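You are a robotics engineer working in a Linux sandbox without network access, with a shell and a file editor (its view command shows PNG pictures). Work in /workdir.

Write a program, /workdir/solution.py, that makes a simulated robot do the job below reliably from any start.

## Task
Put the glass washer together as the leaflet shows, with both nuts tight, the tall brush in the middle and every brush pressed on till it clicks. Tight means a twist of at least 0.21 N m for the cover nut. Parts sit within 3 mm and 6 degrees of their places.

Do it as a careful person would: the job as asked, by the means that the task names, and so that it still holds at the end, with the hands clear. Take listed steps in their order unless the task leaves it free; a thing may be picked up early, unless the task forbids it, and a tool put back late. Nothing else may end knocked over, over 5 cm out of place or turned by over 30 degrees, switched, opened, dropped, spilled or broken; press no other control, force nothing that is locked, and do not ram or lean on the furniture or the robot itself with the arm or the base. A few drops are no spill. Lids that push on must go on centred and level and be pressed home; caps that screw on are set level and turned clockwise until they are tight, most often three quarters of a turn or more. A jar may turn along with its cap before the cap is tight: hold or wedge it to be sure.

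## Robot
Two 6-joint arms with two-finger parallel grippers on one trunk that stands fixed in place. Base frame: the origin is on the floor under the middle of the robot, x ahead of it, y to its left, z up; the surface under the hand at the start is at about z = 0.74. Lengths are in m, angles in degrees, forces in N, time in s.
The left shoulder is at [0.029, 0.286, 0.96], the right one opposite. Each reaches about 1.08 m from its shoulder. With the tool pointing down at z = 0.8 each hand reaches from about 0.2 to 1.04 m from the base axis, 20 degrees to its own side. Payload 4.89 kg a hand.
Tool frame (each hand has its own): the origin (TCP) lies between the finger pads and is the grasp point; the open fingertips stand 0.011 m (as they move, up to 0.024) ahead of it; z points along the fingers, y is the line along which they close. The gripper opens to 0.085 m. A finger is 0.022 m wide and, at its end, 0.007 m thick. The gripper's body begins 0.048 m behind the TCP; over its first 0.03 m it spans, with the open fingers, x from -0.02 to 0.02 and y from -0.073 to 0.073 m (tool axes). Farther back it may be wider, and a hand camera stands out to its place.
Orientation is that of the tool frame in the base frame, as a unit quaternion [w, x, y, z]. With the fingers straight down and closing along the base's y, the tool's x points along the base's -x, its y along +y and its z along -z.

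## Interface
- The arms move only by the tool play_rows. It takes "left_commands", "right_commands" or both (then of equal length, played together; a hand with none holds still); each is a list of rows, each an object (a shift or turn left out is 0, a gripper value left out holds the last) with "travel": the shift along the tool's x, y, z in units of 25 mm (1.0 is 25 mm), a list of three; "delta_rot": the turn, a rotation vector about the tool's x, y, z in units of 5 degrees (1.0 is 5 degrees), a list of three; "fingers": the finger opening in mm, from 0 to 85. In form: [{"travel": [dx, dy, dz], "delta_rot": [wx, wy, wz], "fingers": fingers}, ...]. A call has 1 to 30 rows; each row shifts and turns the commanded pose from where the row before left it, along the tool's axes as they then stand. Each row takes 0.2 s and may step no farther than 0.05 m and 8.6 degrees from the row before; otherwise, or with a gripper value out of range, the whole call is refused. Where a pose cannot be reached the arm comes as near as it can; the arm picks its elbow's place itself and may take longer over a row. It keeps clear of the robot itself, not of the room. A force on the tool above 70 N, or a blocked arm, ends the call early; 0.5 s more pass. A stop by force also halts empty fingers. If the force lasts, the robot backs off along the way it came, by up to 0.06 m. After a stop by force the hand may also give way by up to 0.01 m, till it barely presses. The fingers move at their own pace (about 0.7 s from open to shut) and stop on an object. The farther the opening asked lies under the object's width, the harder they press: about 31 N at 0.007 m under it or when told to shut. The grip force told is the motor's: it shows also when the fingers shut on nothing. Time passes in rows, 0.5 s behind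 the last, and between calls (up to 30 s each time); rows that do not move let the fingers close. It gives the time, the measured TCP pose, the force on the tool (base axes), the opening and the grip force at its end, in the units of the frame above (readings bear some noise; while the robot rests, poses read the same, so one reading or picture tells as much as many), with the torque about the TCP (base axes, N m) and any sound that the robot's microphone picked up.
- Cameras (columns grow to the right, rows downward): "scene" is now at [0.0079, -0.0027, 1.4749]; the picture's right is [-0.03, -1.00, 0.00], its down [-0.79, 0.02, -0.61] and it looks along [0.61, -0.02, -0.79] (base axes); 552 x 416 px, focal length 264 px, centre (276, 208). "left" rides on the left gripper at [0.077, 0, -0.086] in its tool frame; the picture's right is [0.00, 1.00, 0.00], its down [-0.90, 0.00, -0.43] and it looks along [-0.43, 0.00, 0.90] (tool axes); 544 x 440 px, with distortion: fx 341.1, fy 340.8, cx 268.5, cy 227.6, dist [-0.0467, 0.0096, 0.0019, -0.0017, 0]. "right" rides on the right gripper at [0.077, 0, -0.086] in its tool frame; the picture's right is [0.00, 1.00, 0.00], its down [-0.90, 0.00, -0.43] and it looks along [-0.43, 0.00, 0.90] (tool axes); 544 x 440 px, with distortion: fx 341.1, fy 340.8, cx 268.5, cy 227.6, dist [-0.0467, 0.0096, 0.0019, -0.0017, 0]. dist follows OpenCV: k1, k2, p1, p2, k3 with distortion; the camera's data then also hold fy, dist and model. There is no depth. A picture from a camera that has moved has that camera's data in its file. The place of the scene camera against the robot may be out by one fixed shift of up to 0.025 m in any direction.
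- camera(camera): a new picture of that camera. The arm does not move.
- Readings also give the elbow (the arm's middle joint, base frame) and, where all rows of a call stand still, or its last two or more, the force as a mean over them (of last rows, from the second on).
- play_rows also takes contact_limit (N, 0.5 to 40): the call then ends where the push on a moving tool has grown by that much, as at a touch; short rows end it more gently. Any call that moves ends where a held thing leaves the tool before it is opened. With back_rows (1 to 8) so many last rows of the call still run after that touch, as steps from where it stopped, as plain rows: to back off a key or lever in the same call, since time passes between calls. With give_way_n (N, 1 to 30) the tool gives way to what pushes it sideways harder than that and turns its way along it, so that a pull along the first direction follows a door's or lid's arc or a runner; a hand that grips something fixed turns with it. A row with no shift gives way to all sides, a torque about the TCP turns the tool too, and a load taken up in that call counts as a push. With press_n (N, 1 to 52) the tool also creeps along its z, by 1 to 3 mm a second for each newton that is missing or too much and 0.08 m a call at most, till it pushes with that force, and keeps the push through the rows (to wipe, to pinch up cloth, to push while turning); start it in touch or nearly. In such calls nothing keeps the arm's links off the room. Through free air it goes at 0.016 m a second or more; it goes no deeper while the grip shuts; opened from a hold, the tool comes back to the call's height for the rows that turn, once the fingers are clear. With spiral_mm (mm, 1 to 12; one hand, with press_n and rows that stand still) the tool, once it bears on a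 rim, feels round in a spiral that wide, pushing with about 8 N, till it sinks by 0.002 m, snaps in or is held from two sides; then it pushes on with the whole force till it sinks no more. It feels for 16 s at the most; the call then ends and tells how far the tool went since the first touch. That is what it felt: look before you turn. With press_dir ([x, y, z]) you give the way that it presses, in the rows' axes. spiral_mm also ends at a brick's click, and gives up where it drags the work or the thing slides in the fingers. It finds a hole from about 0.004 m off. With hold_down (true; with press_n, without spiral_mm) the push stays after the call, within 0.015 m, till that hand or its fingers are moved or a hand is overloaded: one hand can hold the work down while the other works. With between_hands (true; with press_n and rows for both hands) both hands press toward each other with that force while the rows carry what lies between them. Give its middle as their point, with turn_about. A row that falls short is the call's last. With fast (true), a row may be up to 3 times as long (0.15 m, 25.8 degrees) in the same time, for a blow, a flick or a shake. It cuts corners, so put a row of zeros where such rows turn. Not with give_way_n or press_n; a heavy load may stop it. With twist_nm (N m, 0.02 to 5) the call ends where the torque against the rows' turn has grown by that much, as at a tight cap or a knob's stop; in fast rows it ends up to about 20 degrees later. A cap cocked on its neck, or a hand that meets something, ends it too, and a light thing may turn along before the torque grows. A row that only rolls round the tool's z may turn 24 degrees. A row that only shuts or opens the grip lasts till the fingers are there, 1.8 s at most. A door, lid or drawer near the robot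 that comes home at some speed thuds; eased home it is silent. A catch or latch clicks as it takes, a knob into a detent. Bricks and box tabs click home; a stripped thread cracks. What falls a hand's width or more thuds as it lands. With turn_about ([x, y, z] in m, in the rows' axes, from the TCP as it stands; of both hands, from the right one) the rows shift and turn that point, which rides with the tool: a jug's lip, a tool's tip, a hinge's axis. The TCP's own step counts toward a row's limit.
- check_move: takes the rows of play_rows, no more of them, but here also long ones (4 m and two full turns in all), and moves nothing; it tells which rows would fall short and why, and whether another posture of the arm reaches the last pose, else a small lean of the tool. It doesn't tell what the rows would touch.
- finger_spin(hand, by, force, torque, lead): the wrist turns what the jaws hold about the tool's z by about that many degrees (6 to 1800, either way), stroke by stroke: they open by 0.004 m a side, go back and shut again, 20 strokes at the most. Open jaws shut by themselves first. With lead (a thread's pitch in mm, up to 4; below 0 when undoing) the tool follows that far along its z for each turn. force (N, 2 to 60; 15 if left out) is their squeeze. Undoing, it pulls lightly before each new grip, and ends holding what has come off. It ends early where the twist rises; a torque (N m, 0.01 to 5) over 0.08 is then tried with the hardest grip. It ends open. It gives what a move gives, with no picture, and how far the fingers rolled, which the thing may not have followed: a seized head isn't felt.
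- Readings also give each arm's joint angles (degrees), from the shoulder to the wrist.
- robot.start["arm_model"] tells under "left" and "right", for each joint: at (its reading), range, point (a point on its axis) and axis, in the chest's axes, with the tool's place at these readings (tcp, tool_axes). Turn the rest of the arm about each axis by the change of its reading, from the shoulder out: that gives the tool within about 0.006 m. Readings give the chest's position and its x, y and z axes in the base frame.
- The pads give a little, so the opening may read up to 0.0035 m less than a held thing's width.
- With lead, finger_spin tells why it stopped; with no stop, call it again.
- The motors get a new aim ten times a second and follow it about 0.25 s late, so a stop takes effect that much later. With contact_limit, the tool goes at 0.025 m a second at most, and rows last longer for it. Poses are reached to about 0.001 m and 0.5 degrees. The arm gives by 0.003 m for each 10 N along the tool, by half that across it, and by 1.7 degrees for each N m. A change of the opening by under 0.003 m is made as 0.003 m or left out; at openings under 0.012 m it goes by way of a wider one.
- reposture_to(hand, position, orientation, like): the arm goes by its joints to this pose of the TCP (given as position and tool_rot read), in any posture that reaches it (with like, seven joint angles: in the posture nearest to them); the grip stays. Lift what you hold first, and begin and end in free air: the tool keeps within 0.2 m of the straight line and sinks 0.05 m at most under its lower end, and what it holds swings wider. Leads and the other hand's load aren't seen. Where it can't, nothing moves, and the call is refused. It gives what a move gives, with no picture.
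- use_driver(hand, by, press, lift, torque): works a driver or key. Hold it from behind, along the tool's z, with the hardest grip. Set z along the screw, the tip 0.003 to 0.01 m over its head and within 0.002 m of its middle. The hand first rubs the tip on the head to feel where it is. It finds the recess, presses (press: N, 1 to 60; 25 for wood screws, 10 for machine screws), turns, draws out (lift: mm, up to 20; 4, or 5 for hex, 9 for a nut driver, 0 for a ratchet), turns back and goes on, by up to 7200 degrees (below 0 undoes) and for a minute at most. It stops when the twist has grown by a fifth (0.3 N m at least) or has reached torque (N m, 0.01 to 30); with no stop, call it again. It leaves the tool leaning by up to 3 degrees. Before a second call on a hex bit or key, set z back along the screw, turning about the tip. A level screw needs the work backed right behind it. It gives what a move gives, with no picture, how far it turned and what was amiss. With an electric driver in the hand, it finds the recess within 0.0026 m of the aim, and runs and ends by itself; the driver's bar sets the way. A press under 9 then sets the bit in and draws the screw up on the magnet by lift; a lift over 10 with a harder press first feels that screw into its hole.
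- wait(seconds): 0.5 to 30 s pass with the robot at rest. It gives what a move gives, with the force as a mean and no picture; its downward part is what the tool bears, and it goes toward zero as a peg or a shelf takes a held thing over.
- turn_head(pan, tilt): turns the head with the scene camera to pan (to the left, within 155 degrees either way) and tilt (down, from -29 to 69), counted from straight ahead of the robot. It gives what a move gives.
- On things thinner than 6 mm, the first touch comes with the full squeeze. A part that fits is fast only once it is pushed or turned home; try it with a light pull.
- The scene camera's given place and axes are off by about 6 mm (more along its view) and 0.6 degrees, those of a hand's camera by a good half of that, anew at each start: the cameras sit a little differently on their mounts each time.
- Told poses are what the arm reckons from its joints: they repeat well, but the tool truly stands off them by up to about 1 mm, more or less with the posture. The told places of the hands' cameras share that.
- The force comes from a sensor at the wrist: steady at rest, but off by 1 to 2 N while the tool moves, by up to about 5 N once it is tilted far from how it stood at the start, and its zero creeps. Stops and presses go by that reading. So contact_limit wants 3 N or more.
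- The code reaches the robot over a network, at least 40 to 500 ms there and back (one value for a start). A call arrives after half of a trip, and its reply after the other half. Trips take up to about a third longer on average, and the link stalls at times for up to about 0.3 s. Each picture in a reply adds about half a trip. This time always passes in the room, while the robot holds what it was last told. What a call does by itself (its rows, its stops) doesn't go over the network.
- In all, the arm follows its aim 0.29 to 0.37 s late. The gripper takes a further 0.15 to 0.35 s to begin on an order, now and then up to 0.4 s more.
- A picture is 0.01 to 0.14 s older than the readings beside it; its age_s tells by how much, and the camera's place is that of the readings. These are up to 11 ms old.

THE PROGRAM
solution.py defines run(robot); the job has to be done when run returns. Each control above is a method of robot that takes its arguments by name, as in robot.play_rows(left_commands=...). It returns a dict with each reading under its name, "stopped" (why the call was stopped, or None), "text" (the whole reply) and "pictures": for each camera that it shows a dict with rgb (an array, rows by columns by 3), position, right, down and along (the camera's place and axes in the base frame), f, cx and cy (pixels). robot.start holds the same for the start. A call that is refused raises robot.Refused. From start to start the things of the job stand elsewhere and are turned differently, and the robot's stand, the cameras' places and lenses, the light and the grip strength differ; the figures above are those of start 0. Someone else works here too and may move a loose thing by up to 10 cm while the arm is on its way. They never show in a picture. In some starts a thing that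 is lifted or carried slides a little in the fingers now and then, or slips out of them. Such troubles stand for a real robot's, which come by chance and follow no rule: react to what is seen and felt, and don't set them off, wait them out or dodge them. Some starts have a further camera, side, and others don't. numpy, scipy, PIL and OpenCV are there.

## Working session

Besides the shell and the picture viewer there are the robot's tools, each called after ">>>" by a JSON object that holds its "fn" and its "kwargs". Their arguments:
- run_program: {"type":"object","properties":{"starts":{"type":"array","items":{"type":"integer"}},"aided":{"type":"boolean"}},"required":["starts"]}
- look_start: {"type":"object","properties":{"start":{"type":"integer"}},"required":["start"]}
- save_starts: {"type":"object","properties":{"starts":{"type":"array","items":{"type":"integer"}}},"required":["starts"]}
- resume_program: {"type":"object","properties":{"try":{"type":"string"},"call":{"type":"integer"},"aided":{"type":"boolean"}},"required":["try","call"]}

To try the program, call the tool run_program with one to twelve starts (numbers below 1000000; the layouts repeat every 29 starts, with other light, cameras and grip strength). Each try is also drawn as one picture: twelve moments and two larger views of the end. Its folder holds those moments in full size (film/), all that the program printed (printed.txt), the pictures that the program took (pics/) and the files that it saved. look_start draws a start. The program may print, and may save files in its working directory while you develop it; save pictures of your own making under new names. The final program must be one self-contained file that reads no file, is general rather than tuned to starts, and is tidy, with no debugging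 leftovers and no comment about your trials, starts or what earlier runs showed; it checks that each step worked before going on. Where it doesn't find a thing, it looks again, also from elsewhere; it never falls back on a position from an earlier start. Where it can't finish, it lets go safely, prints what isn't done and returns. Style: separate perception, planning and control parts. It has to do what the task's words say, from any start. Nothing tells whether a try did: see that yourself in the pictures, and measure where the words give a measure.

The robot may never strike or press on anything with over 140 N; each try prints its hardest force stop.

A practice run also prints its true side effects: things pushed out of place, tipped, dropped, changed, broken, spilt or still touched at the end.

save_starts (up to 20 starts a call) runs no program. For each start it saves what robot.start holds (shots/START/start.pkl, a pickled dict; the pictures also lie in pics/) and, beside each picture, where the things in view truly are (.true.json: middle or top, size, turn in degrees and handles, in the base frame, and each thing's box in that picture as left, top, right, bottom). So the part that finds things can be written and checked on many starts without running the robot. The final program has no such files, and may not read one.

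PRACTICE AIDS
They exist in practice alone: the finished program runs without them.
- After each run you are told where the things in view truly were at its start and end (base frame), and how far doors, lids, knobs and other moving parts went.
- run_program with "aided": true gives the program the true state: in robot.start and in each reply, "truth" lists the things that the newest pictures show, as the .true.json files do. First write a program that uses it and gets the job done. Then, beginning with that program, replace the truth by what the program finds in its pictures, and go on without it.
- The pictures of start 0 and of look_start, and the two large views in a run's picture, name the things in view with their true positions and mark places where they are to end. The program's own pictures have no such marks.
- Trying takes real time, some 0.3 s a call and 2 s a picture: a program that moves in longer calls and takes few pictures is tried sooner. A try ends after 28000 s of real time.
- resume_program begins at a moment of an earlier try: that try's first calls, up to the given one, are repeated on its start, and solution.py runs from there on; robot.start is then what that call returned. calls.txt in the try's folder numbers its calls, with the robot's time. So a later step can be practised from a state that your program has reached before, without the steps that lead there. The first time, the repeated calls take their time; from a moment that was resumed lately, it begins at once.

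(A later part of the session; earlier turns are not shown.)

View /workdir/runs/003_start3/pics/000_scene.png

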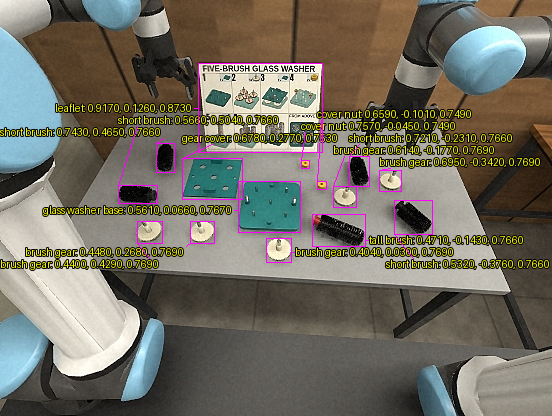

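```bash
cd /workdir; mkdir -p dev; cat > dev/layouts.py <<'E'
import json,glob,pickle
import numpy as np, cv2
L={}
for s in range(40):
    things=L.setdefault(s%29,[])
    for f in glob.glob(f'shots/{s}/pics/*.true.json'):
        for t in json.load(open(f))['things']:
            if not any(u['name']==t['name'] and np.linalg.norm(np.subtract(u['centre'],t['centre']))<0.01 for u in things): things.append(t)
tiles=[]
for s in range(29):
    im=np.full((240,340,3),255,np.uint8)
    P=lambda x,y:(int(170-y*250),int(240-(x-0.15)*250))
    for t in L[s]:
        c=t['centre'];a=np.radians(t['yaw']);sz=t['size']
        if t['tilt']>45: w,h=sz[2],sz[0]
        else: w,h=sz[0],sz[1]
        col={'glass washer base':(128,128,0),'gear cover':(200,200,0),'leaflet':(0,0,0),'brush gear':(0,160,0),'tall brush':(0,0,255),'short brush':(80,80,80),'cover nut':(0,180,255)}[t['name']]
        if t['name'] in('brush gear','cover nut') or ('brush' in t['name'] and t['tilt']<45):
            cv2.circle(im,P(*c[:2]),int(w*125),col,-1 if 'gear' not in t['name'] else 1)
        else:
            pts=[P(c[0]+np.cos(a)*u*w/2-np.sin(a)*v*h/2,c[1]+np.sin(a)*u*w/2+np.cos(a)*v*h/2) for u,v in((1,1),(1,-1),(-1,-1),(-1,1))]
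            cv2.polylines(im,[np.array(pts)],True,col,1)
            if 'brush' in t['name']: cv2.circle(im,P(c[0]+np.cos(a)*w/2,c[1]+np.sin(a)*w/2),2,col,-1)
    cv2.putText(im,f'{s} n={len(L[s])}',(3,15),0,0.5,(0,0,0))
    cv2.rectangle(im,(0,0),(339,239),(0,0,0))
    tiles.append(im)
    print(s,[(t['name'][:5],t['tilt']) for t in L[s] if t['name'].endswith('brush')])
tiles.append(np.zeros_like(im))
cv2.imwrite('/tmp/layouts.png',np.vstack([np.hstack(tiles[k:k+5]) for k in range(0,30,5)]))
pickle.dump(L,open('dev/layouts.pkl','wb'))
E
python3 dev/layouts.py
```

```text
0 [('tall ', 90), ('short', 90), ('short', 90), ('short', 90), ('short', 90)]
1 [('tall ', 90), ('short', 90), ('short', 90), ('short', 90), ('short', 90)]
2 [('tall ', 90), ('short', 90), ('short', 90), ('short', 90), ('short', 90)]
3 [('tall ', 90), ('short', 90), ('short', 90), ('short', 90), ('short', 90)]
4 [('tall ', 90), ('short', 90), ('short', 90), ('short', 0), ('short', 0)]
5 [('tall ', 90), ('short', 90), ('short', 90), ('short', 90), ('short', 90)]
6 [('tall ', 90), ('short', 90), ('short', 90), ('short', 90), ('short', 90)]
7 [('tall ', 90), ('short', 90), ('short', 90), ('short', 90), ('short', 90)]
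8 [('tall ', 90), ('short', 90), ('short', 90), ('short', 90), ('short', 90)]
9 [('tall ', 90), ('short', 90), ('short', 90), ('short', 90), ('short', 90)]
10 [('tall ', 90), ('short', 90), ('short', 90), ('short', 90), ('short', 90)]
11 [('tall ', 90), ('short', 90), ('short', 90), ('short', 90), ('short', 90)]
12 [('tall ', 90), ('short', 90), ('short', 90), ('short', 90), ('short', 90)]
13 [('tall ', 90), ('short', 90), ('short', 90), ('short', 0), ('short', 90)]
14 [('tall ', 90), ('short', 90), ('short', 90), ('short', 90), ('short', 90)]
15 [('tall ', 0), ('short', 90), ('short', 90), ('short', 90), ('short', 90)]
16 [('tall ', 90), ('short', 90), ('short', 90), ('short', 90), ('short', 90)]
17 [('tall ', 90), ('short', 90), ('short', 90), ('short', 90), ('short', 90)]
18 [('tall ', 90), ('short', 90), ('short', 90), ('short', 90)]
19 [('tall ', 90), ('short', 90), ('short', 0)]
20 [('tall ', 90), ('short', 90), ('short', 90), ('short', 90), ('short', 90)]
21 [('tall ', 90), ('short', 90), ('short', 90), ('short', 90), ('short', 90)]
22 [('tall ', 90), ('short', 90), ('short', 90), ('short', 90), ('short', 90)]
23 [('tall ', 90), ('short', 90), ('short', 90), ('short', 90)]
24 [('tall ', 90), ('short', 90), ('short', 90), ('short', 90), ('short', 90)]
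25 [('tall ', 90), ('short', 90), ('short', 90), ('short', 90), ('short', 90)]
26 [('tall ', 90), ('short', 90), ('short', 90), ('short', 90), ('short', 90)]
27 [('tall ', 90), ('short', 90), ('short', 90), ('short', 90), ('short', 90)]
28 [('tall ', 90), ('short', 90), ('short', 90), ('short', 90)]
```

View /tmp/layouts.png

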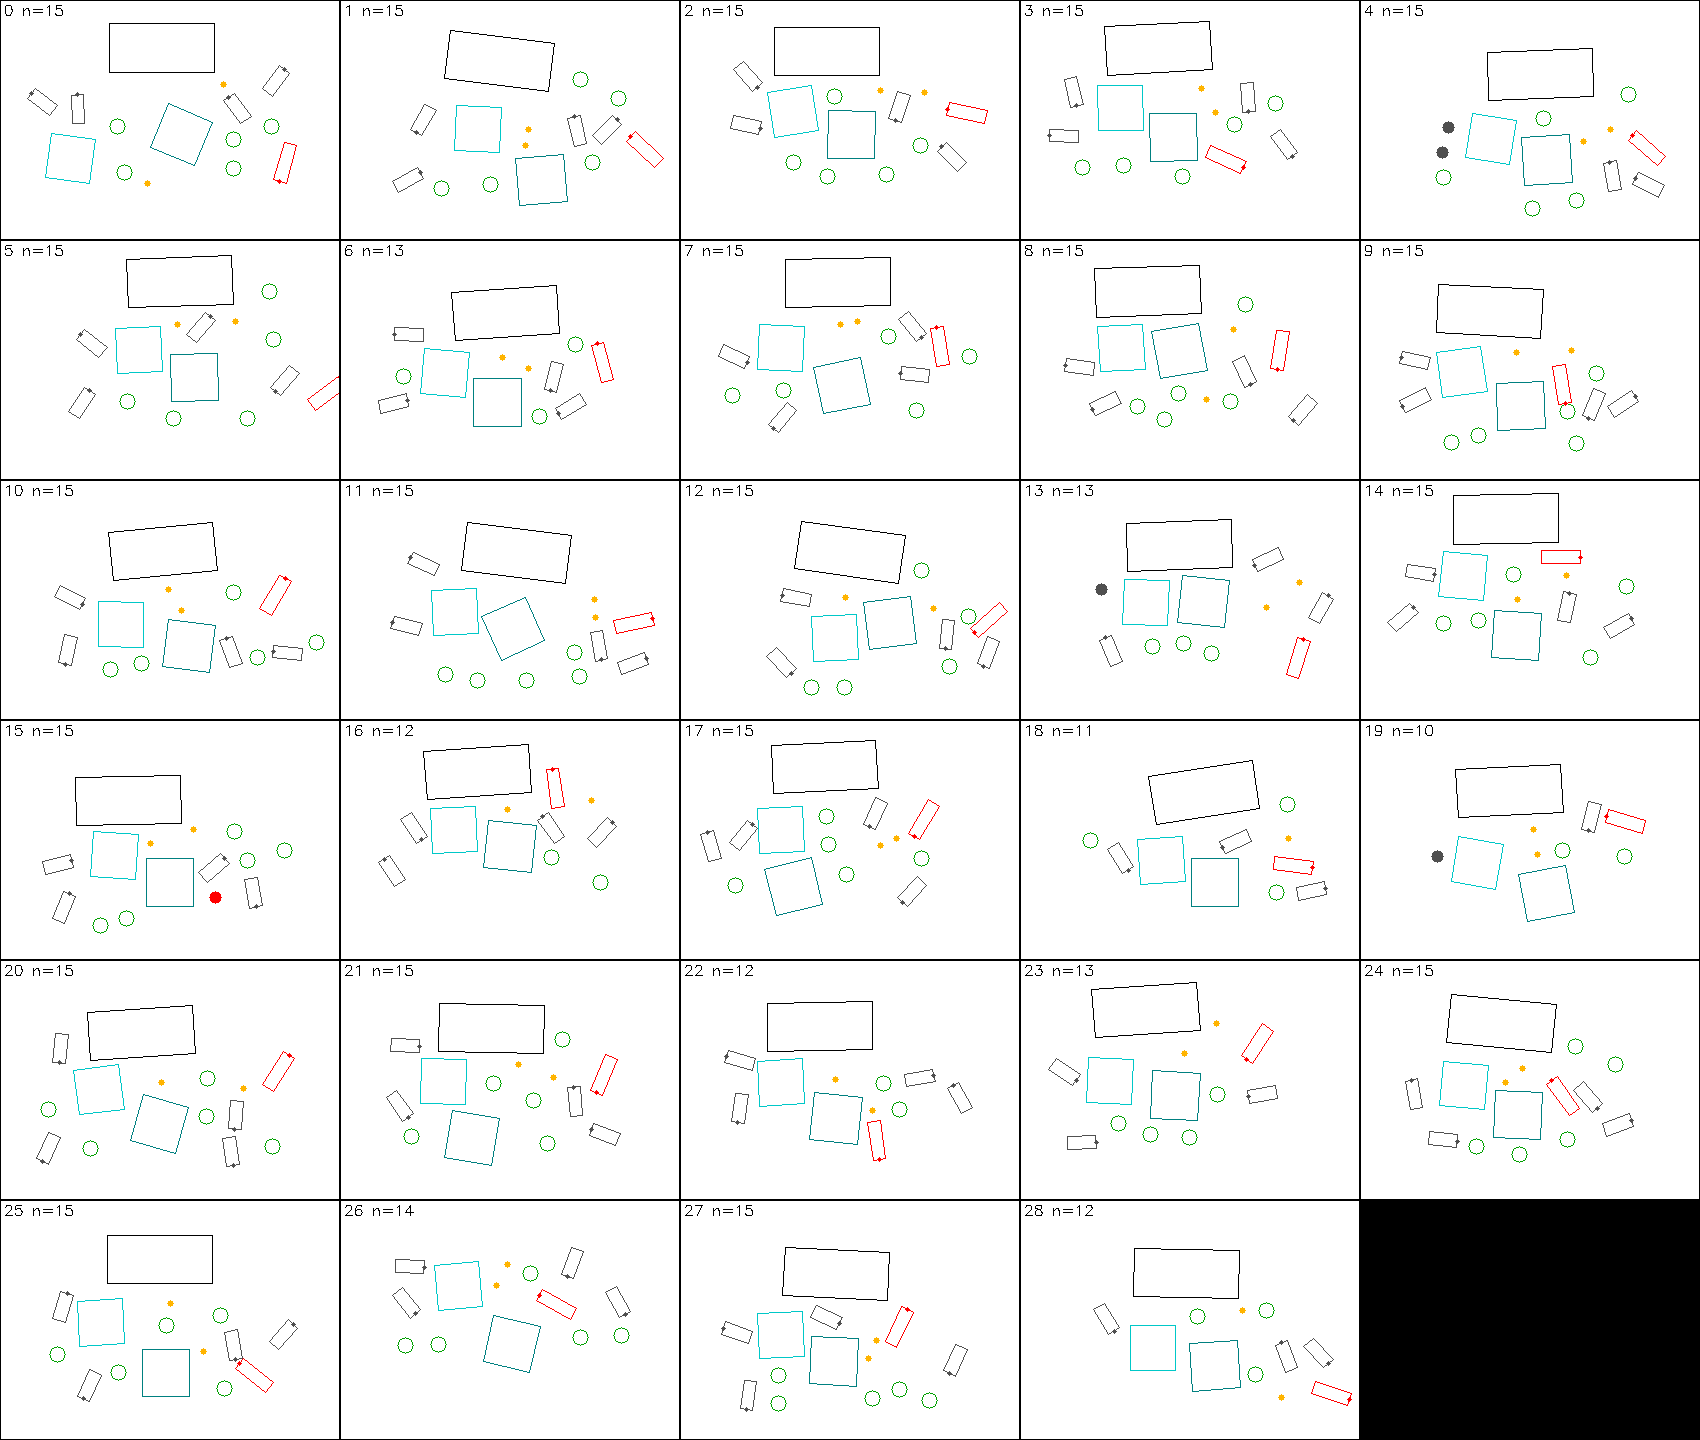

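```bash
cd /workdir; cat > dev/xlib.py <<'E'
import numpy as np, cv2, pickle, time
from scipy.spatial.transform import Rotation as Rot
np.set_printoptions(suppress=True, precision=4, linewidth=160)
def q2R(q): return Rot.from_quat([q[1],q[2],q[3],q[0]]).as_matrix()
def R2q(R):
    x,y,z,w=Rot.from_matrix(R).as_quat(); return [float(w),float(x),float(y),float(z)]
def Rz(a): return Rot.from_euler('z',a,degrees=True).as_matrix()
def Ry(a): return Rot.from_euler('y',a,degrees=True).as_matrix()
def Rx(a): return Rot.from_euler('x',a,degrees=True).as_matrix()
DOWN=np.diag([-1.,1,-1])
CAM=np.array([0.077,0,-0.086])
class X:
    def __init__(s,robot):
        s.r=robot; s.last=robot.start; s.n=0
    def pose(s,h): return np.array(s.last[h+'_position']),q2R(s.last[h+'_tool_rot'])
    def rows(s,p0,R0,p1,R1,step=0.045,rstep=8):
        rv=Rot.from_matrix(R0.T@R1).as_rotvec()
        n=int(max(1,np.ceil(np.linalg.norm(p1-p0)/step),np.ceil(np.degrees(np.linalg.norm(rv))/rstep)))
        out=[];R=R0
        for i in range(n):
            out.append({'travel':(R.T@(p1-p0)/n/0.025).tolist(),'delta_rot':(np.degrees(rv)/n/5).tolist()})
            R=R@Rot.from_rotvec(rv/n).as_matrix()
        return out
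    def play(s,h,rows,**k):
        for i in range(0,len(rows),30):
            s.last=s.r.play_rows(**{h+'_commands':rows[i:i+30]},**k)
            if s.last['stopped']: print('STOP',s.last['stopped']); break
        return s.last
    def move(s,h,p,R=None,fingers=None,step=0.045,rstep=8,**k):
        p0,R0=s.pose(h)
        if R is None: R=R0
        rows=s.rows(p0,R0,np.array(p,float),R,step,rstep)
        if fingers is not None: rows[0]['fingers']=fingers
        s.play(h,rows,**k)
        p1,R1=s.pose(h)
        print('move',h,np.array(p),'err',(p1-p)*1000,np.degrees(Rot.from_matrix(R1@R.T).as_rotvec()),'F',s.last[h+'_force'],'J',s.last[h+'_joint angles'],'t',s.last['clock'])
        return s.last
    def grip(s,h,mm,n=1):
        s.play(h,[{'fingers':mm}]*n); print('grip',s.last[h+'_finger_gap'],s.last[h+'_grasp_force'],s.last[h+'_force'],s.last['clock'])
    def shot(s,h,name):
        r=s.r.camera(camera=h); pic=r['pictures'][h]
        if h+'_position' in r: s.last=r
        pickle.dump({k:v for k,v in r.items()},open(name+'.pkl','wb'))
        cv2.imwrite(name+'.png',pic['rgb'][:,:,::-1]); return pic
    def look(s,h,target,dist,yaw,pitch,name,hand=None):
        # pitch: tool lean about its y; 0 = fingers down
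        R=Rz(yaw)@Ry(-pitch)@DOWN
        al=R@np.array([-0.43,0,0.903])
        p=np.array(target)-al*dist-R@CAM
        s.move(h,p,R); return s.shot(hand or h,name)
E
cat dev/xlib.py > solution.py; cat >> solution.py <<'E'
def run(robot):
    x=X(robot)
    print(robot.start['truth'])
    print([a for a in dir(robot) if not a.startswith('_')])
    x.look('left',[0.90,0.031,0.88],0.36,0,20,'leaf0')
    print(x.last['text']); print(x.last.keys())
    x.look('left',[0.90,0.135,0.88],0.24,0,20,'leaf1')
    x.look('left',[0.90,-0.075,0.88],0.24,0,20,'leaf2')
    x.look('left',[0.571,-0.046,0.77],0.25,0,-25,'base_top')
    x.look('left',[0.571,-0.046,0.77],0.21,0,10,'base_obl')
    x.look('left',[0.606,0.212,0.77],0.2,0,10,'gear_obl0')
    x.look('left',[0.606,0.212,0.77],0.165,0,25,'gear_obl')
    x.look('left',[0.606,0.212,0.77],0.17,0,-25,'gear_top')
    x.look('left',[0.476,0.398,0.75],0.25,0,-25,'cover_top')
    x.look('left',[0.476,0.398,0.75],0.22,0,10,'cover_obl')
    x.look('left',[0.62,0.368,0.766],0.2,0,20,'brush_end')
    x.look('left',[0.673,0.368,0.766],0.2,0,-25,'brush_top')
    x.move('left',[0.5,0.3,1.05],DOWN)
    x.look('right',[0.772,-0.213,0.75],0.19,0,10,'nut_obl')
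    x.move('right',[0.5,-0.4,1.0],DOWN)
    x.look('right',[0.459,-0.461,0.766],0.2,0,-25,'tall_top')
    r=robot.check_move(right_commands=[{'travel':[0,0,-4]},{'travel':[-40,0,0]}]); print(r)
E
```

```text
(no output)
```

>>> {"fn": "run_program", "kwargs": {"starts": [0], "aided": true}}

```text
start 0: the program ran to its end; ended at 31 s after 31 calls; force stops 0; side effects: none; picture: runs/004_start0/film.png
truly, at the start (base frame, m): glass washer base middle [0.571, -0.046, 0.767], turned -113.0 degrees; brush gear middle [0.606, 0.212, 0.769], turned 31.0 degrees; brush gear middle [0.42, 0.182, 0.769], turned 33.0 degrees; brush gear middle [0.603, -0.405, 0.769], turned 18.0 degrees; brush gear middle [0.436, -0.252, 0.769], turned 178.0 degrees; brush gear middle [0.551, -0.252, 0.769], turned -56.0 degrees; gear cover middle [0.476, 0.398, 0.753], turned 172.0 degrees; tall brush middle [0.459, -0.461, 0.766], turned 164.0 degrees; short brush middle [0.785, -0.424, 0.766], turned -38.0 degrees; short brush middle [0.676, -0.27, 0.766], turned 37.0 degrees; short brush middle [0.673, 0.368, 0.766], turned 2.0 degrees; short brush middle [0.702, 0.51, 0.766], turned 52.0 degrees; cover nut middle [0.375, 0.091, 0.749], turned 6.0 degrees; cover nut middle [0.772, -0.213, 0.749], turned 178.0 degrees; leaflet middle [0.918, 0.031, 0.873], turned -90.0 degrees
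truly, at the end (base frame, m): glass washer base middle [0.571, -0.046, 0.767], turned -113.0 degrees; brush gear middle [0.606, 0.212, 0.769], turned 31.0 degrees; brush gear middle [0.42, 0.182, 0.769], turned 33.0 degrees; brush gear middle [0.603, -0.405, 0.769], turned 18.0 degrees; brush gear middle [0.436, -0.252, 0.769], turned 178.0 degrees; brush gear middle [0.551, -0.252, 0.769], turned -56.0 degrees; gear cover middle [0.476, 0.398, 0.753], turned 172.0 degrees; tall brush middle [0.459, -0.461, 0.766], turned 164.0 degrees; short brush middle [0.785, -0.424, 0.766], turned -38.0 degrees; short brush middle [0.768, -0.262, 0.766], turned -68.0 degrees; short brush middle [0.673, 0.368, 0.766], turned 2.0 degrees; short brush middle [0.702, 0.51, 0.766], turned 52.0 degrees; cover nut middle [0.375, 0.091, 0.749], turned 6.0 degrees; cover nut middle [0.772, -0.213, 0.749], turned 178.0 degrees
 [-0.1367 -0.0419 -0.0871] F [-0.6, 0.2, 1.0] J [-18.9, 17.1, 0.0, 112.7, 106.1, 98.1, -17.2] t 30.9
{'stopped': None, 'text': 'right hand would fall short: row 2 (row 2: joint 3 at its end (1 is at the shoulder); short by 0.627 m and 0.0 degrees; no clear posture reaches the last pose from here)', 'right hand would fall short': 'row 2 (row 2: joint 3 at its end (1 is at the shoulder); short by 0.627 m and 0.0 degrees; no clear posture reaches the last pose from here)', 'truth': [{'name': 'glass washer base', 'centre': [0.571, -0.046, 0.767], 'size': [0.19, 0.19, 0.053], 'yaw': -113.0, 'tilt': 0, 'foot_top_z': [0.74, 0.793]}, {'name': 'brush gear', 'centre': [0.606, 0.212, 0.769], 'size': [0.069, 0.069, 0.058], 'yaw': 31.0, 'tilt': 0, 'foot_top_z': [0.74, 0.798]}, {'name': 'brush gear', 'centre': [0.42, 0.182, 0.769], 'size': [0.069, 0.069, 0.058], 'yaw': 33.0, 'tilt':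 0, 'foot_top_z': [0.74, 0.798]}, {'name': 'brush gear', 'centre': [0.603, -0.405, 0.769], 'size': [0.069, 0.069, 0.058], 'yaw': 18.0, 'tilt': 0, 'foot_top_z': [0.74, 0.798]}, {'name': 'brush gear', 'centre': [0.436, -0.252, 0.769], 'size': [0.069, 0.069, 0.058], 'yaw': 178.0, 'tilt': 0, 'foot_top_z': [0.74, 0.798]}, {'name': 'brush gear', 'centre': [0.551, -0.252, 0.769], 'size': [0.069, 0.069, 0.058], 'yaw': -56.0, 'tilt': 0, 'foot_top_z': [0.74, 0.798]}, {'name': 'gear cover', 'centre': [0.476, 0.398, 0.753], 'size': [0.18, 0.18, 0.026], 'yaw': 172.0, 'tilt': 0, 'foot_top_z': [0.74, 0.766]}, {'name': 'tall brush', 'centre': [0.459, -0.461, 0.766], 'size': [0.052, 0.052, 0.155], 'yaw': 164.0, 'tilt': 90, 'foot_top_z': [0.74, 0.792]}, {'name': 'short brush', 'centre': [0.785, -0.424, 0.766], 'size': [0.052, 0.052, 0.115], 'yaw': -38.0, 'tilt': 90, 'foot_top_z': [0.74, 0.792]}, {'name': 'short brush', 'centre': [0.768, -0.262, 0.766], 'size': [0.052, 0.052, 0.115], 'yaw': -68.0, 'tilt': 90, 'foot_top_z': [0.729, 0.803]}, {'name': 'short brush', 'centre': [0.673, 0.368, 0.766], 'size': [0.052, 0.052, 0.115], 'yaw': 2.0, 'tilt': 90, 'foot_top_z': [0.74, 0.792]}, {'name': 'short brush', 'centre': [0.702, 0.51, 0.766], 'size': [0.052, 0.052, 0.115], 'yaw': 52.0, 'tilt': 90, 'foot_top_z': [0.74, 0.792]}, {'name': 'cover nut', 'centre': [0.375, 0.091, 0.749], 'size': [0.029, 0.029, 0.017], 'yaw': 6.0, 'tilt': 0, 'foot_top_z': [0.74, 0.757]}, {'name': 'cover nut', 'centre': [0.772, -0.213, 0.749], 'size': [0.029, 0.029, 0.017], 'yaw': 178.0, 'tilt': 0, 'foot_top_z': [0.74, 0.757]}], 'pictures': {}}
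```

```bash
cd /workdir/runs/004_start0; ls . pics; cut -c1-600 printed.txt; cat calls.txt | cut -c1-200 | head -10
```

```text
.:
base_obl.pkl
base_obl.png
base_top.pkl
base_top.png
brush_end.pkl
brush_end.png
brush_top.pkl
brush_top.png
calls.txt
cover_obl.pkl
cover_obl.png
cover_top.pkl
cover_top.png
film
film.png
gear_obl.pkl
gear_obl.png
gear_obl0.pkl
gear_obl0.png
gear_top.pkl
gear_top.png
leaf0.pkl
leaf0.png
leaf1.pkl
leaf1.png
leaf2.pkl
leaf2.png
nut_obl.pkl
nut_obl.png
pics
printed.txt
solution.py
tall_top.pkl
tall_top.png

pics:
000_left.json
000_left.png
000_right.json
000_right.png
000_scene.json
000_scene.png
002_left.json
002_left.png
004_left.json
004_left.png
007_left.json
007_left.png
009_left.json
009_left.png
011_left.json
011_left.png
014_left.json
014_left.png
016_left.json
016_left.png
018_left.json
018_left.png
021_left.json
021_left.png
023_left.json
023_left.png
025_left.json
025_left.png
028_left.json
028_left.png
031_right.json
031_right.png
035_right.json
035_right.png
[{'name': 'glass washer base', 'centre': [0.571, -0.046, 0.767], 'size': [0.19, 0.19, 0.053], 'yaw': -113.0, 'tilt': 0, 'foot_top_z': [0.74, 0.793]}, {'name': 'brush gear', 'centre': [0.606, 0.212, 0.769], 'size': [0.069, 0.069, 0.058], 'yaw': 31.0, 'tilt': 0, 'foot_top_z': [0.74, 0.798]}, {'name': 'brush gear', 'centre': [0.42, 0.182, 0.769], 'size': [0.069, 0.069, 0.058], 'yaw': 33.0, 'tilt': 0, 'foot_top_z': [0.74, 0.798]}, {'name': 'brush gear', 'centre': [0.603, -0.405, 0.769], 'size': [0.069, 0.069, 0.058], 'yaw': 18.0, 'tilt': 0, 'foot_top_z': [0.74, 0.798]}, {'name': 'brush gear', 'cen
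['Refused', 'start']
move left [0.7451 0.031  1.0781] err [-0.2217 -0.2     0.0475] [0.1129 0.1898 0.0199] F [-1.0, 0.4, -0.7] J [22.1, 31.3, 0.0, 65.8, 115.5, 97.4, 21.0] t 1.8
clock: 1.8
left_position: [0.7449, 0.0308, 1.0781]
left_tool_rot: [0.172, 0.0, 0.985, 0.001]
left_force: [-1.0, 0.4, -0.7]
left_wrist_torque: [-0.09, -0.14, -0.01]
left_finger_gap: 0.0852
left_grasp_force: 0.0
left_joint angles: [22.1, 31.3, 0.0, 65.8, 115.5, 97.4, 21.0]
left_elbow: [0.2621, 0.3298, 1.3229]
right_position: [0.6355, -0.3864, 1.0427]
right_tool_rot: [0.001, 0.0, 1.0, 0.001]
right_force: [0.1, -0.6, -0.2]
right_wrist_torque: [0.07, 0.01, 0.0]
right_finger_gap: 0.0852
right_grasp_force: 0.1
right_joint angles: [-10.1, 10.8, 0.0, 93.0, 103.8, 89.9, -10.1]
right_elbow: [0.1391, -0.4268, 1.3779]
left joints allow a turn about the tool's z of: [190.0, -150.0]
chest position: [0.0001, 0.0, 0.96]
chest axes: [[1.0, -0.0001, 0.0], [0.0001, 1.0, 0.0001], [0.0, -0.0001, 1.0]]
head pan, tilt: [-1.6, 52.2]
dict_keys(['stopped', 'text', 'clock', 'left_position', 'left_tool_rot', 'left_force', 'left_wrist_torque', 'left_finger_gap', 'left_grasp_force', 'left_joint angles', 'left_elbow', 'right_position', 'right_tool_rot', 'right_force', 'right_wrist_torque', 'right_finger_gap', 'right_grasp_force', 'right_joint angles', 'right_elbow', "left joints allow a turn about the tool's z of", 'chest position', 'chest axes', 'head pan, tilt', 'truth', 'pictures'])
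move left [0.8307 0.135  0.9939] err [ 0.3288 -0.7     0.6243] [-0.1128 -0.1487 -0.0199] F [-1.3, 0.5, -0.5] J [12.2, 37.9, 0.0, 68.0, 125.6, 94.1, 11.5] t 3.4
move left [ 0.8307 -0.075   0.9939] err [-0.3712  0.1    -0.0757] [ 0.1128 -0.1487  0.0199] F [-0.4, 0.0, -0.4] J [26.7, 55.3, 0.0, 36.5, 109.9, 99.0, 25.3] t 5.2
move left [ 0.6024 -0.046   0.9095] err [ 0.4815 -0.3     0.5536] [-0.2238 -0.0419  0.0496] F [0.5, 0.6, 0.5] J [26.1, 46.6, 0.0, 55.8, 79.8, 79.1, 23.9] t 7.3
move left [ 0.5399 -0.046   0.8697] err [-0.7069  0.6     0.2539] [-0.2184  0.13   -0.1342] F [0.3, 0.1, 0.0] J [34.6, 29.8, 0.0, 97.0, 135.1, 95.4, 34.1] t 9.1
move left [0.5807 0.212  0.8616] err [ 0.0904 -0.2     1.4   ] [ 0.2183 -0.0983  0.1341] F [-0.2, 0.0, -0.2] J [8.8, 18.1, 0.0, 117.5, 145.5, 91.8, 8.8] t 11.2
move left [0.5849 0.212  0.8296] err [-0.4603  0.     -0.2497] [ 0.0496  0.0419 -0.2238] F [-0.7, -0.2, -0.2] J [9.6, 23.5, 0.0, 127.4, 175.6, 93.9, 8.5] t 12.4
move left [0.6381 0.212  0.8295] err [ 0.1344 -0.1    -0.3366] [0.2485 0.1819 0.0623] F [0.1, 0.4, 0.4] J [6.2, 39.5, 0.0, 80.8, 95.2, 87.5, 5.7] t 14.7
move left [0.5074 0.398  0.8895] err [-0.6185  0.4    -1.0464] [-0.1989 -0.1785  0.1614] F [0.5, -0.4, 0.7] J [-12.0, 15.9, 0.0, 108.1, 99.6, 94.7, -10.9] t 16.7
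move left [0.4391 0.398  0.8579] err [0.3958 0.2    0.5078] [-0.01    0.0158  0.1142] F [-0.5, 0.0, 0.2] J [-19.6, -5.0, 0.0, 145.6, 150.2, 86.7, -19.2] t 18.7
move left [0.5792 0.368  0.8518] err [ 0.0123 -1.2    -1.1167] [ 0.0597  0.4157 -0.3387] F [-0.8, 0.0, -0.1] J [-10.8, 14.6, 0.0, 131.5, 165.4, 86.3, -10.5] t 20.3
move left [0.7048 0.368  0.8555] err [-0.5229  0.8     1.3597] [ 0.     -0.2903  0.    ] F [0.3, 0.9, 0.5] J [-6.4, 42.1, 0.0, 71.5, 89.1, 92.7, -5.8] t 22.4
move left [0.5  0.3  1.05] err [-0.2 -0.2 -0.3] [-0.1146 -0.3438  0.1146] F [0.0, 0.2, -0.7] J [-1.8, -6.2, 0.0, 109.7, 103.7, 89.9, -1.7] t 24.7
move right [ 0.7525 -0.213   0.8335] err [-0.1123  0.     -0.1539] [ 0.01    0.3585 -0.1142] F [0.3, -0.2, 0.3] J [6.3, 38.0, 0.0, 89.7, 137.3, 91.0, 6.3] t 26.8
move right [ 0.5 -0.4  1. ] err [-0.5 -0.2 -1.2] [ 0.1146 -0.3438  0.1146] F [0.3, 0.0, 0.4] J [-15.3, -6.5, 0.0, 117.8, 111.6, 89.8, -15.4] t 29.4
move right [ 0.4908 -0.461   0.8555] err [ 0.1771 -0.9     0.1597] [-0.1367 -0.0419 -0.0871] F [-0.6, 0.2, 1.0] J [-18.9, 17.1, 0.0, 112.7, 106.1, 98.1, -17.2] t 30.9
{'stopped': None, 'text': 'right hand would fall short: row 2 (row 2: joint 3 at its end (1 is at the shoulder); short by 0.627 m and 0.0 degrees; no clear posture reaches the last pose from here)', 'right hand would fall short': 'row 2 (row 2: joint 3 at its end (1 is at the shoulder); short by 0.627 m and 0.0 degrees; no clear posture reaches the last pose from here)', 'truth': [{'name': 'glass washer base', 'centre': [0.571, -0.046, 0.767], 'size': [0.19, 0.19, 0.053], 'yaw': -113.0, 'tilt': 0, 'foot_top_z': [0.74, 0.793]}, {'name': 'brush gear', 'centre': [0.606, 0.212, 0.769], 'size': [0.
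1 1.8 s play_rows
2 1.8 s camera
3 3.4 s play_rows
4 3.5 s camera
5 5.2 s play_rows
6 5.3 s camera
7 7.3 s play_rows
8 7.3 s camera
9 9.1 s play_rows
10 9.2 s camera
```

```bash
cd /workdir; cat > dev/sheet.py <<'E'
import sys,cv2,numpy as np,os
out=sys.argv[1]; cols=int(sys.argv[2]); sc=float(sys.argv[3]); rot=False
fs=sys.argv[4:]
if fs[0]=='-r': rot=True; fs=fs[1:]
ims=[]
for f in fs:
    im=cv2.imread(f)
    if rot: im=im[::-1,::-1].copy()
    im=cv2.resize(im,None,fx=sc,fy=sc,interpolation=cv2.INTER_CUBIC if sc>1 else cv2.INTER_AREA)
    if ims: im=cv2.resize(im,ims[0].shape[1::-1])
    cv2.putText(im,os.path.basename(f)[:-4],(3,14),0,0.5,(0,0,255),1)
    ims.append(im)
while len(ims)%cols: ims.append(np.zeros_like(ims[0]))
cv2.imwrite(out,np.vstack([np.hstack(ims[k:k+cols]) for k in range(0,len(ims),cols)]))
E
cd runs/004_start0; python3 ../../dev/sheet.py /tmp/a.png 2 1.8 -r leaf1.png leaf2.png;  python3 ../../dev/sheet.py /tmp/b.png 2 1.7 -r base_top.png base_obl.png cover_top.png cover_obl.png;  python3 ../../dev/sheet.py /tmp/c.png 3 1.2 -r gear_obl.png gear_top.png brush_end.png brush_top.png nut_obl.png tall_top.png
```

```text
(no output)
```

View /tmp/a.png

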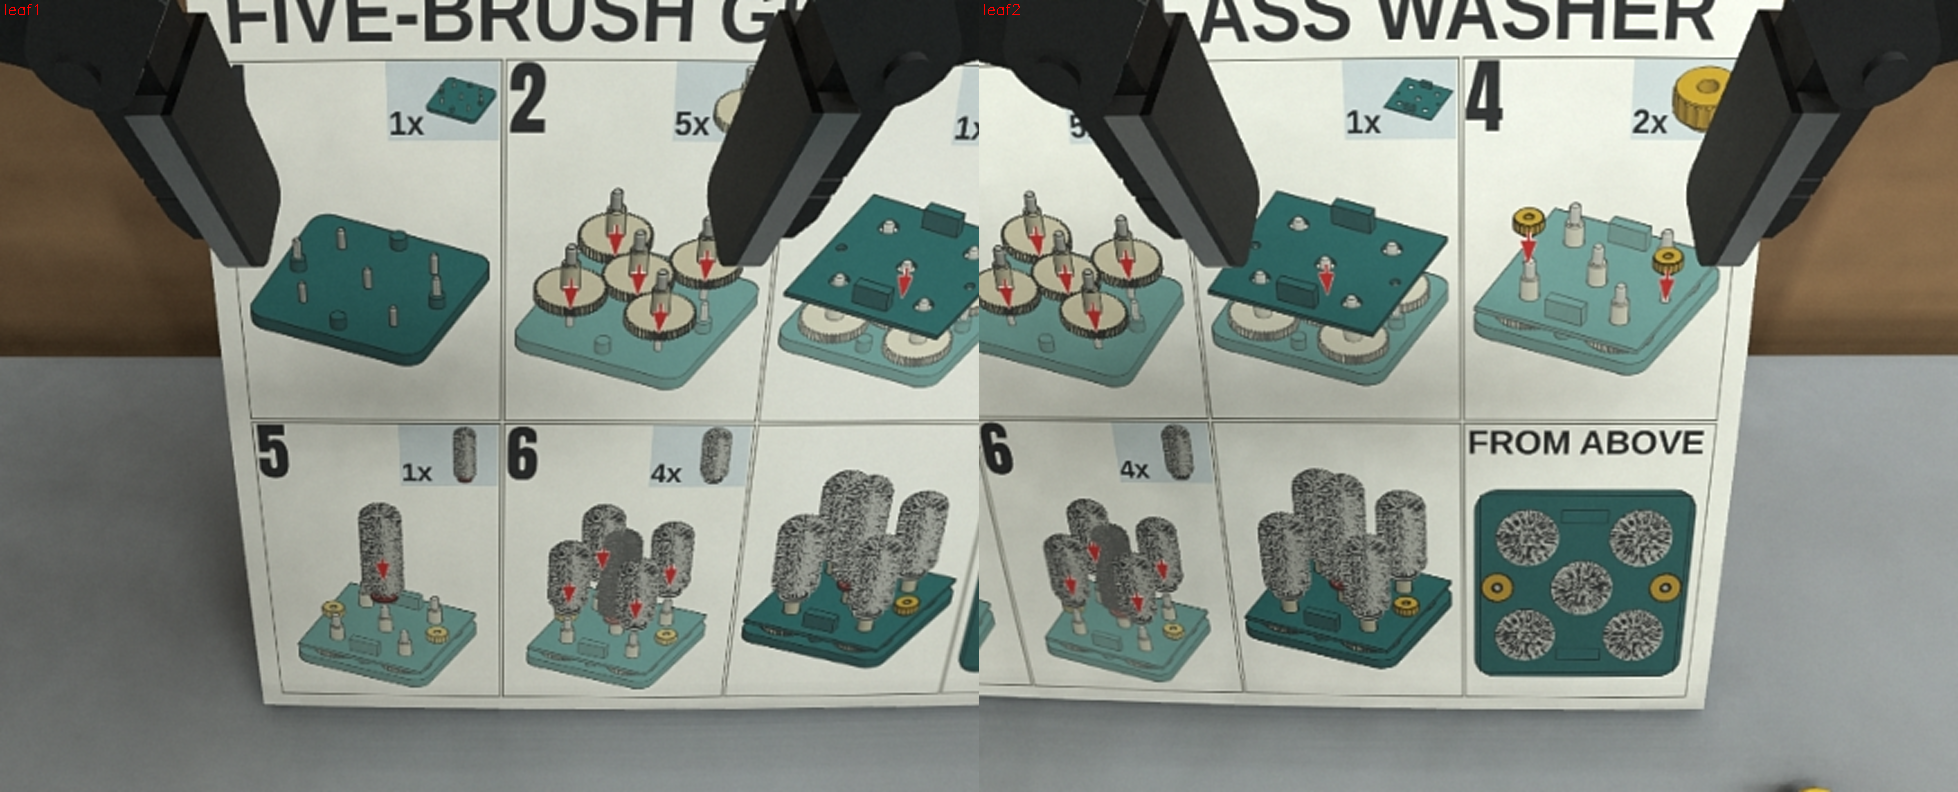

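View /tmp/b.png

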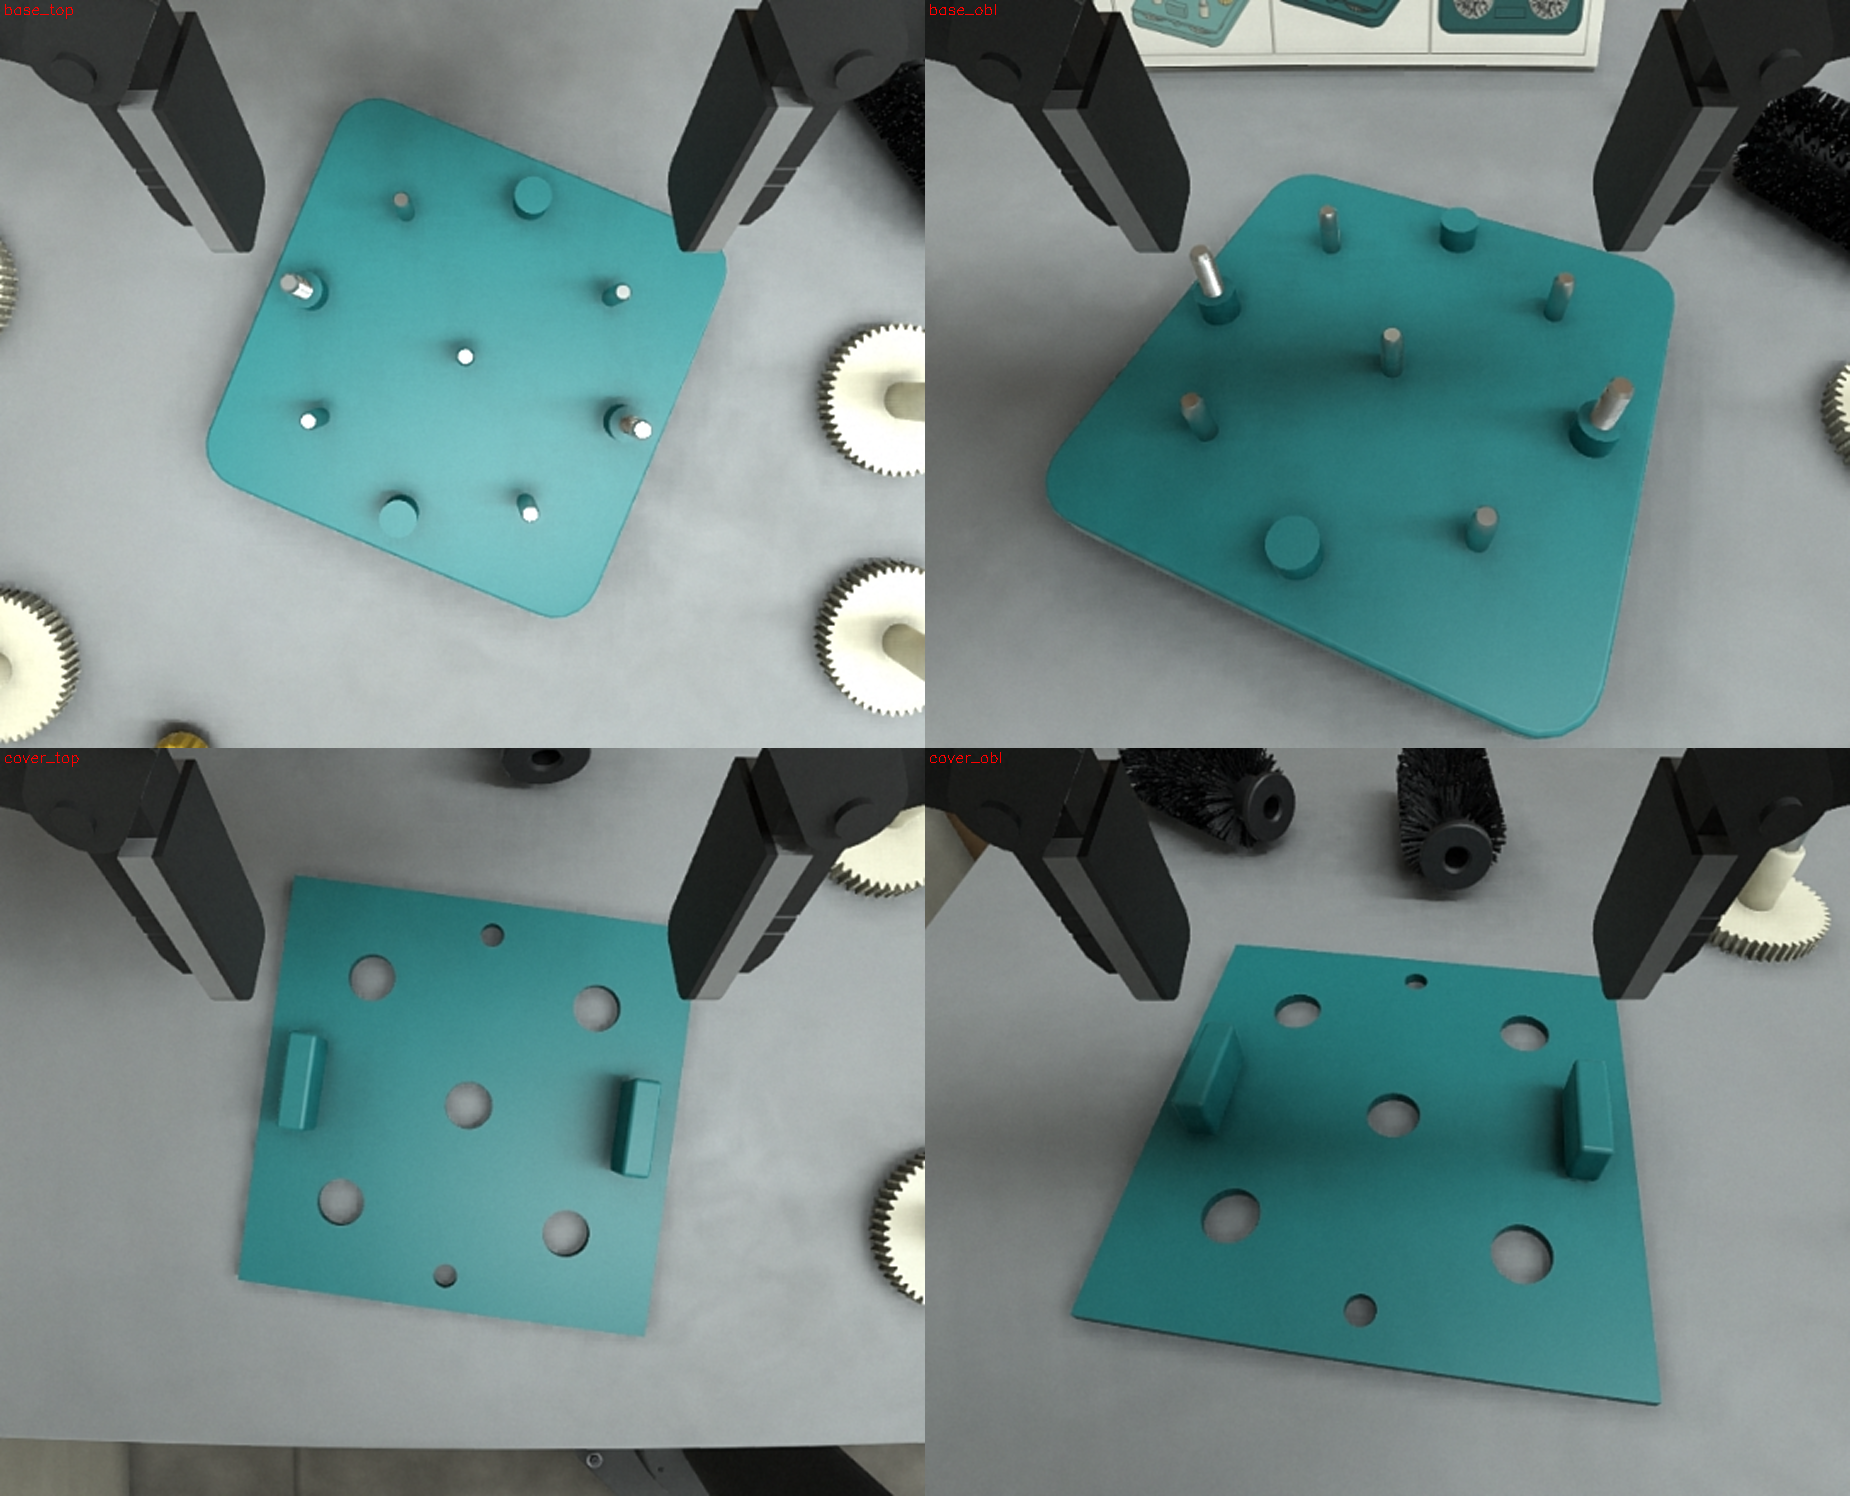

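View /tmp/c.png

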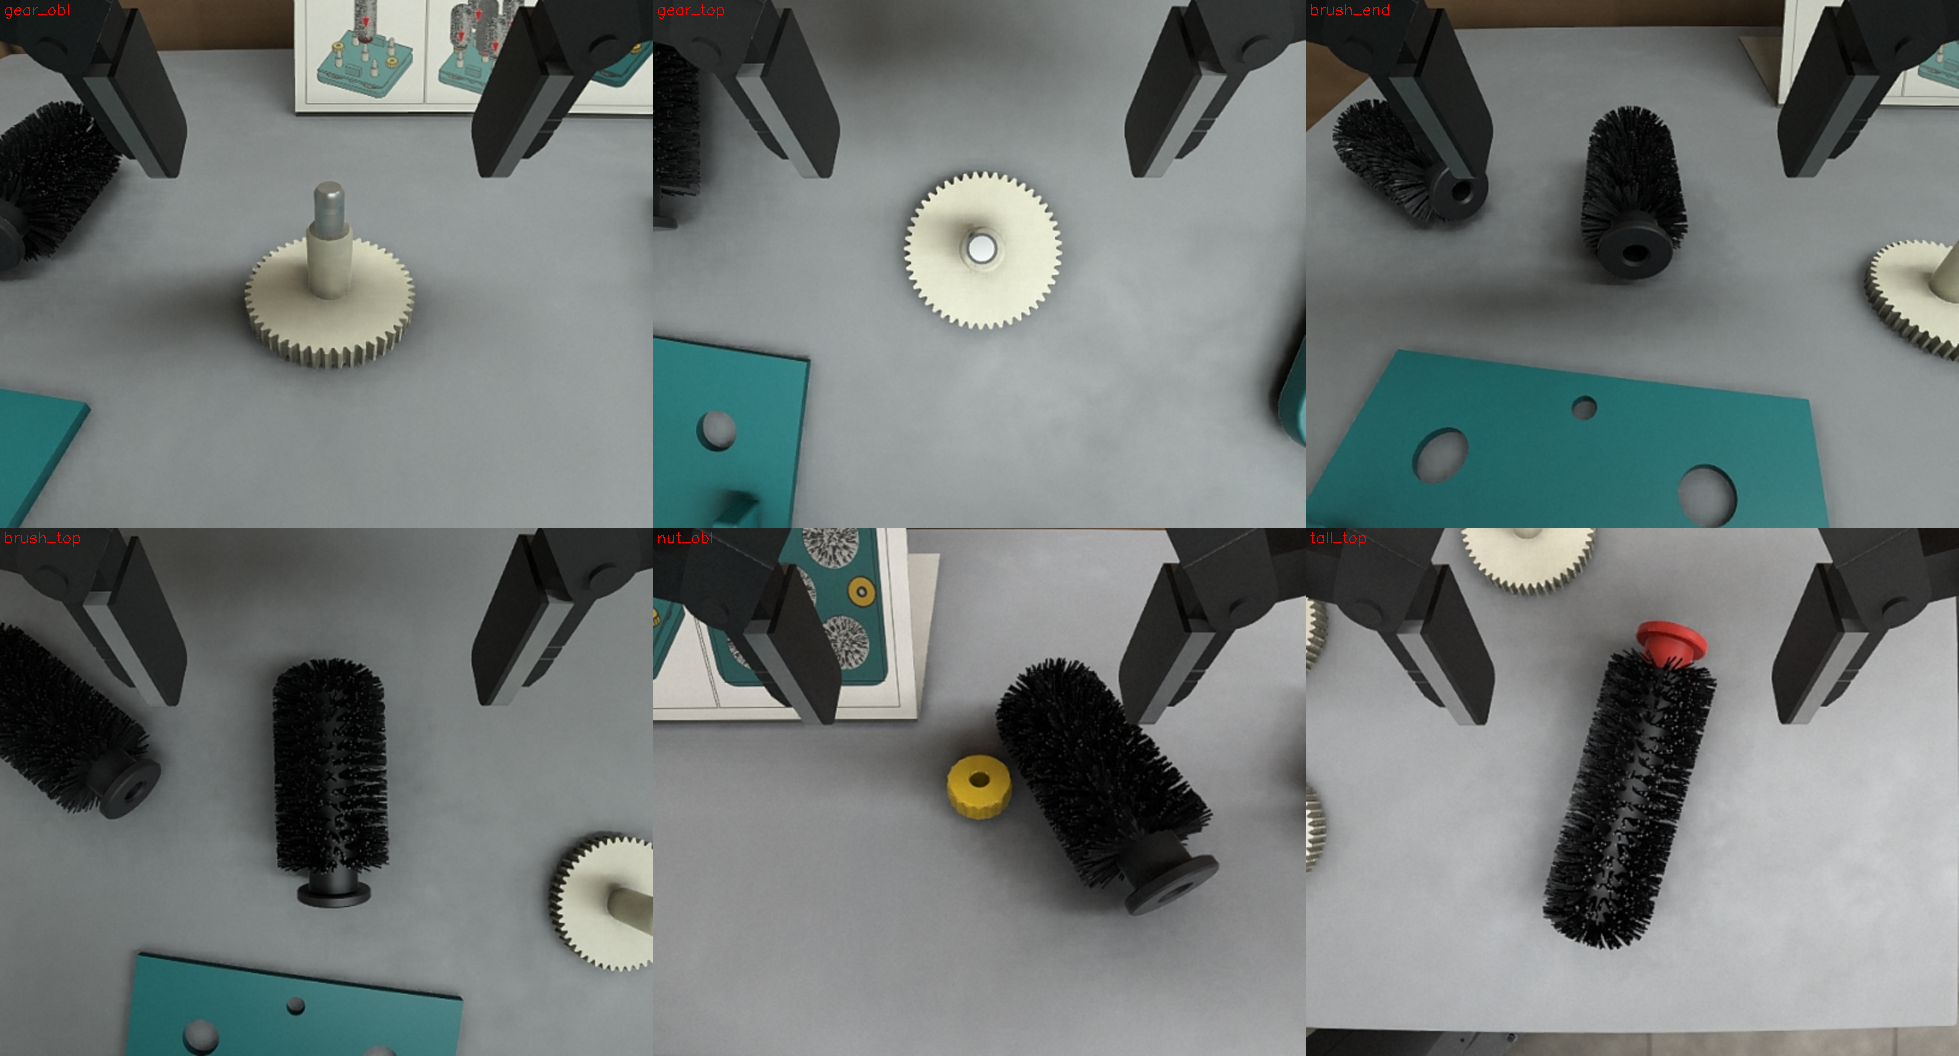

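```bash
cd /workdir; cat dev/xlib.py > solution.py; cat >> solution.py <<'E'
def run(robot):
    x=X(robot)
    B=[0.571,-0.046,0.76]
    k=0
    for yaw,pitch,d in [(0,0,0.30),(0,-25,0.22),(0,15,0.24),(-60,0,0.24),(-120,0,0.24),(-120,-25,0.3),(-170,-10,0.24),(-60,20,0.24),(45,0,0.24),(90,-15,0.24),(0,0,0.2)]:
        x.look('left',B,d,yaw,pitch,f'calL{k:02d}'); k+=1
    x.look('left',B,0.26,-23,50,'base_side')
    x.look('left',[0.55,0.1,0.85],0.26,-23,30,'tmp')
    x.look('left',[0.606,0.212,0.77],0.18,-30,50,'gear_side')
    x.look('left',[0.673,0.368,0.766],0.24,0,50,'brush_side')
    x.move('left',[0.5,0.2,1.0],DOWN)
    x.move('right',[0.6,-0.2,0.95],DOWN)
    x.look('left',[0.6,-0.2,1.03],0.36,-90,64.5,'grip_y')
    x.move('right',[0.6,-0.2,0.95],Rz(90)@DOWN)
    x.shot('left','grip_x')
    x.grip('right',50); x.shot('left','grip_x50')
    x.grip('right',16); x.shot('left','grip_x16')
    x.grip('right',0); x.shot('left','grip_x0')
    x.grip('right',85)
    x.move('left',[0.5,0.35,1.0],DOWN)
    k=0
    for yaw,pitch,d in [(0,0,0.30),(0,-25,0.22),(0,15,0.24),(60,0,0.24),(120,0,0.24),(120,-25,0.3),(170,-10,0.24),(60,20,0.24),(-45,0,0.24),(-90,-15,0.24),(0,0,0.2)]:
        x.look('right',B,d,yaw,pitch,f'calR{k:02d}'); k+=1
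    x.move('right',[0.6,-0.15,0.95],DOWN)
    x.look('right',[0.772,-0.213,0.75],0.2,-20,42,'nut_side')
E
```

```text
(no output)
```

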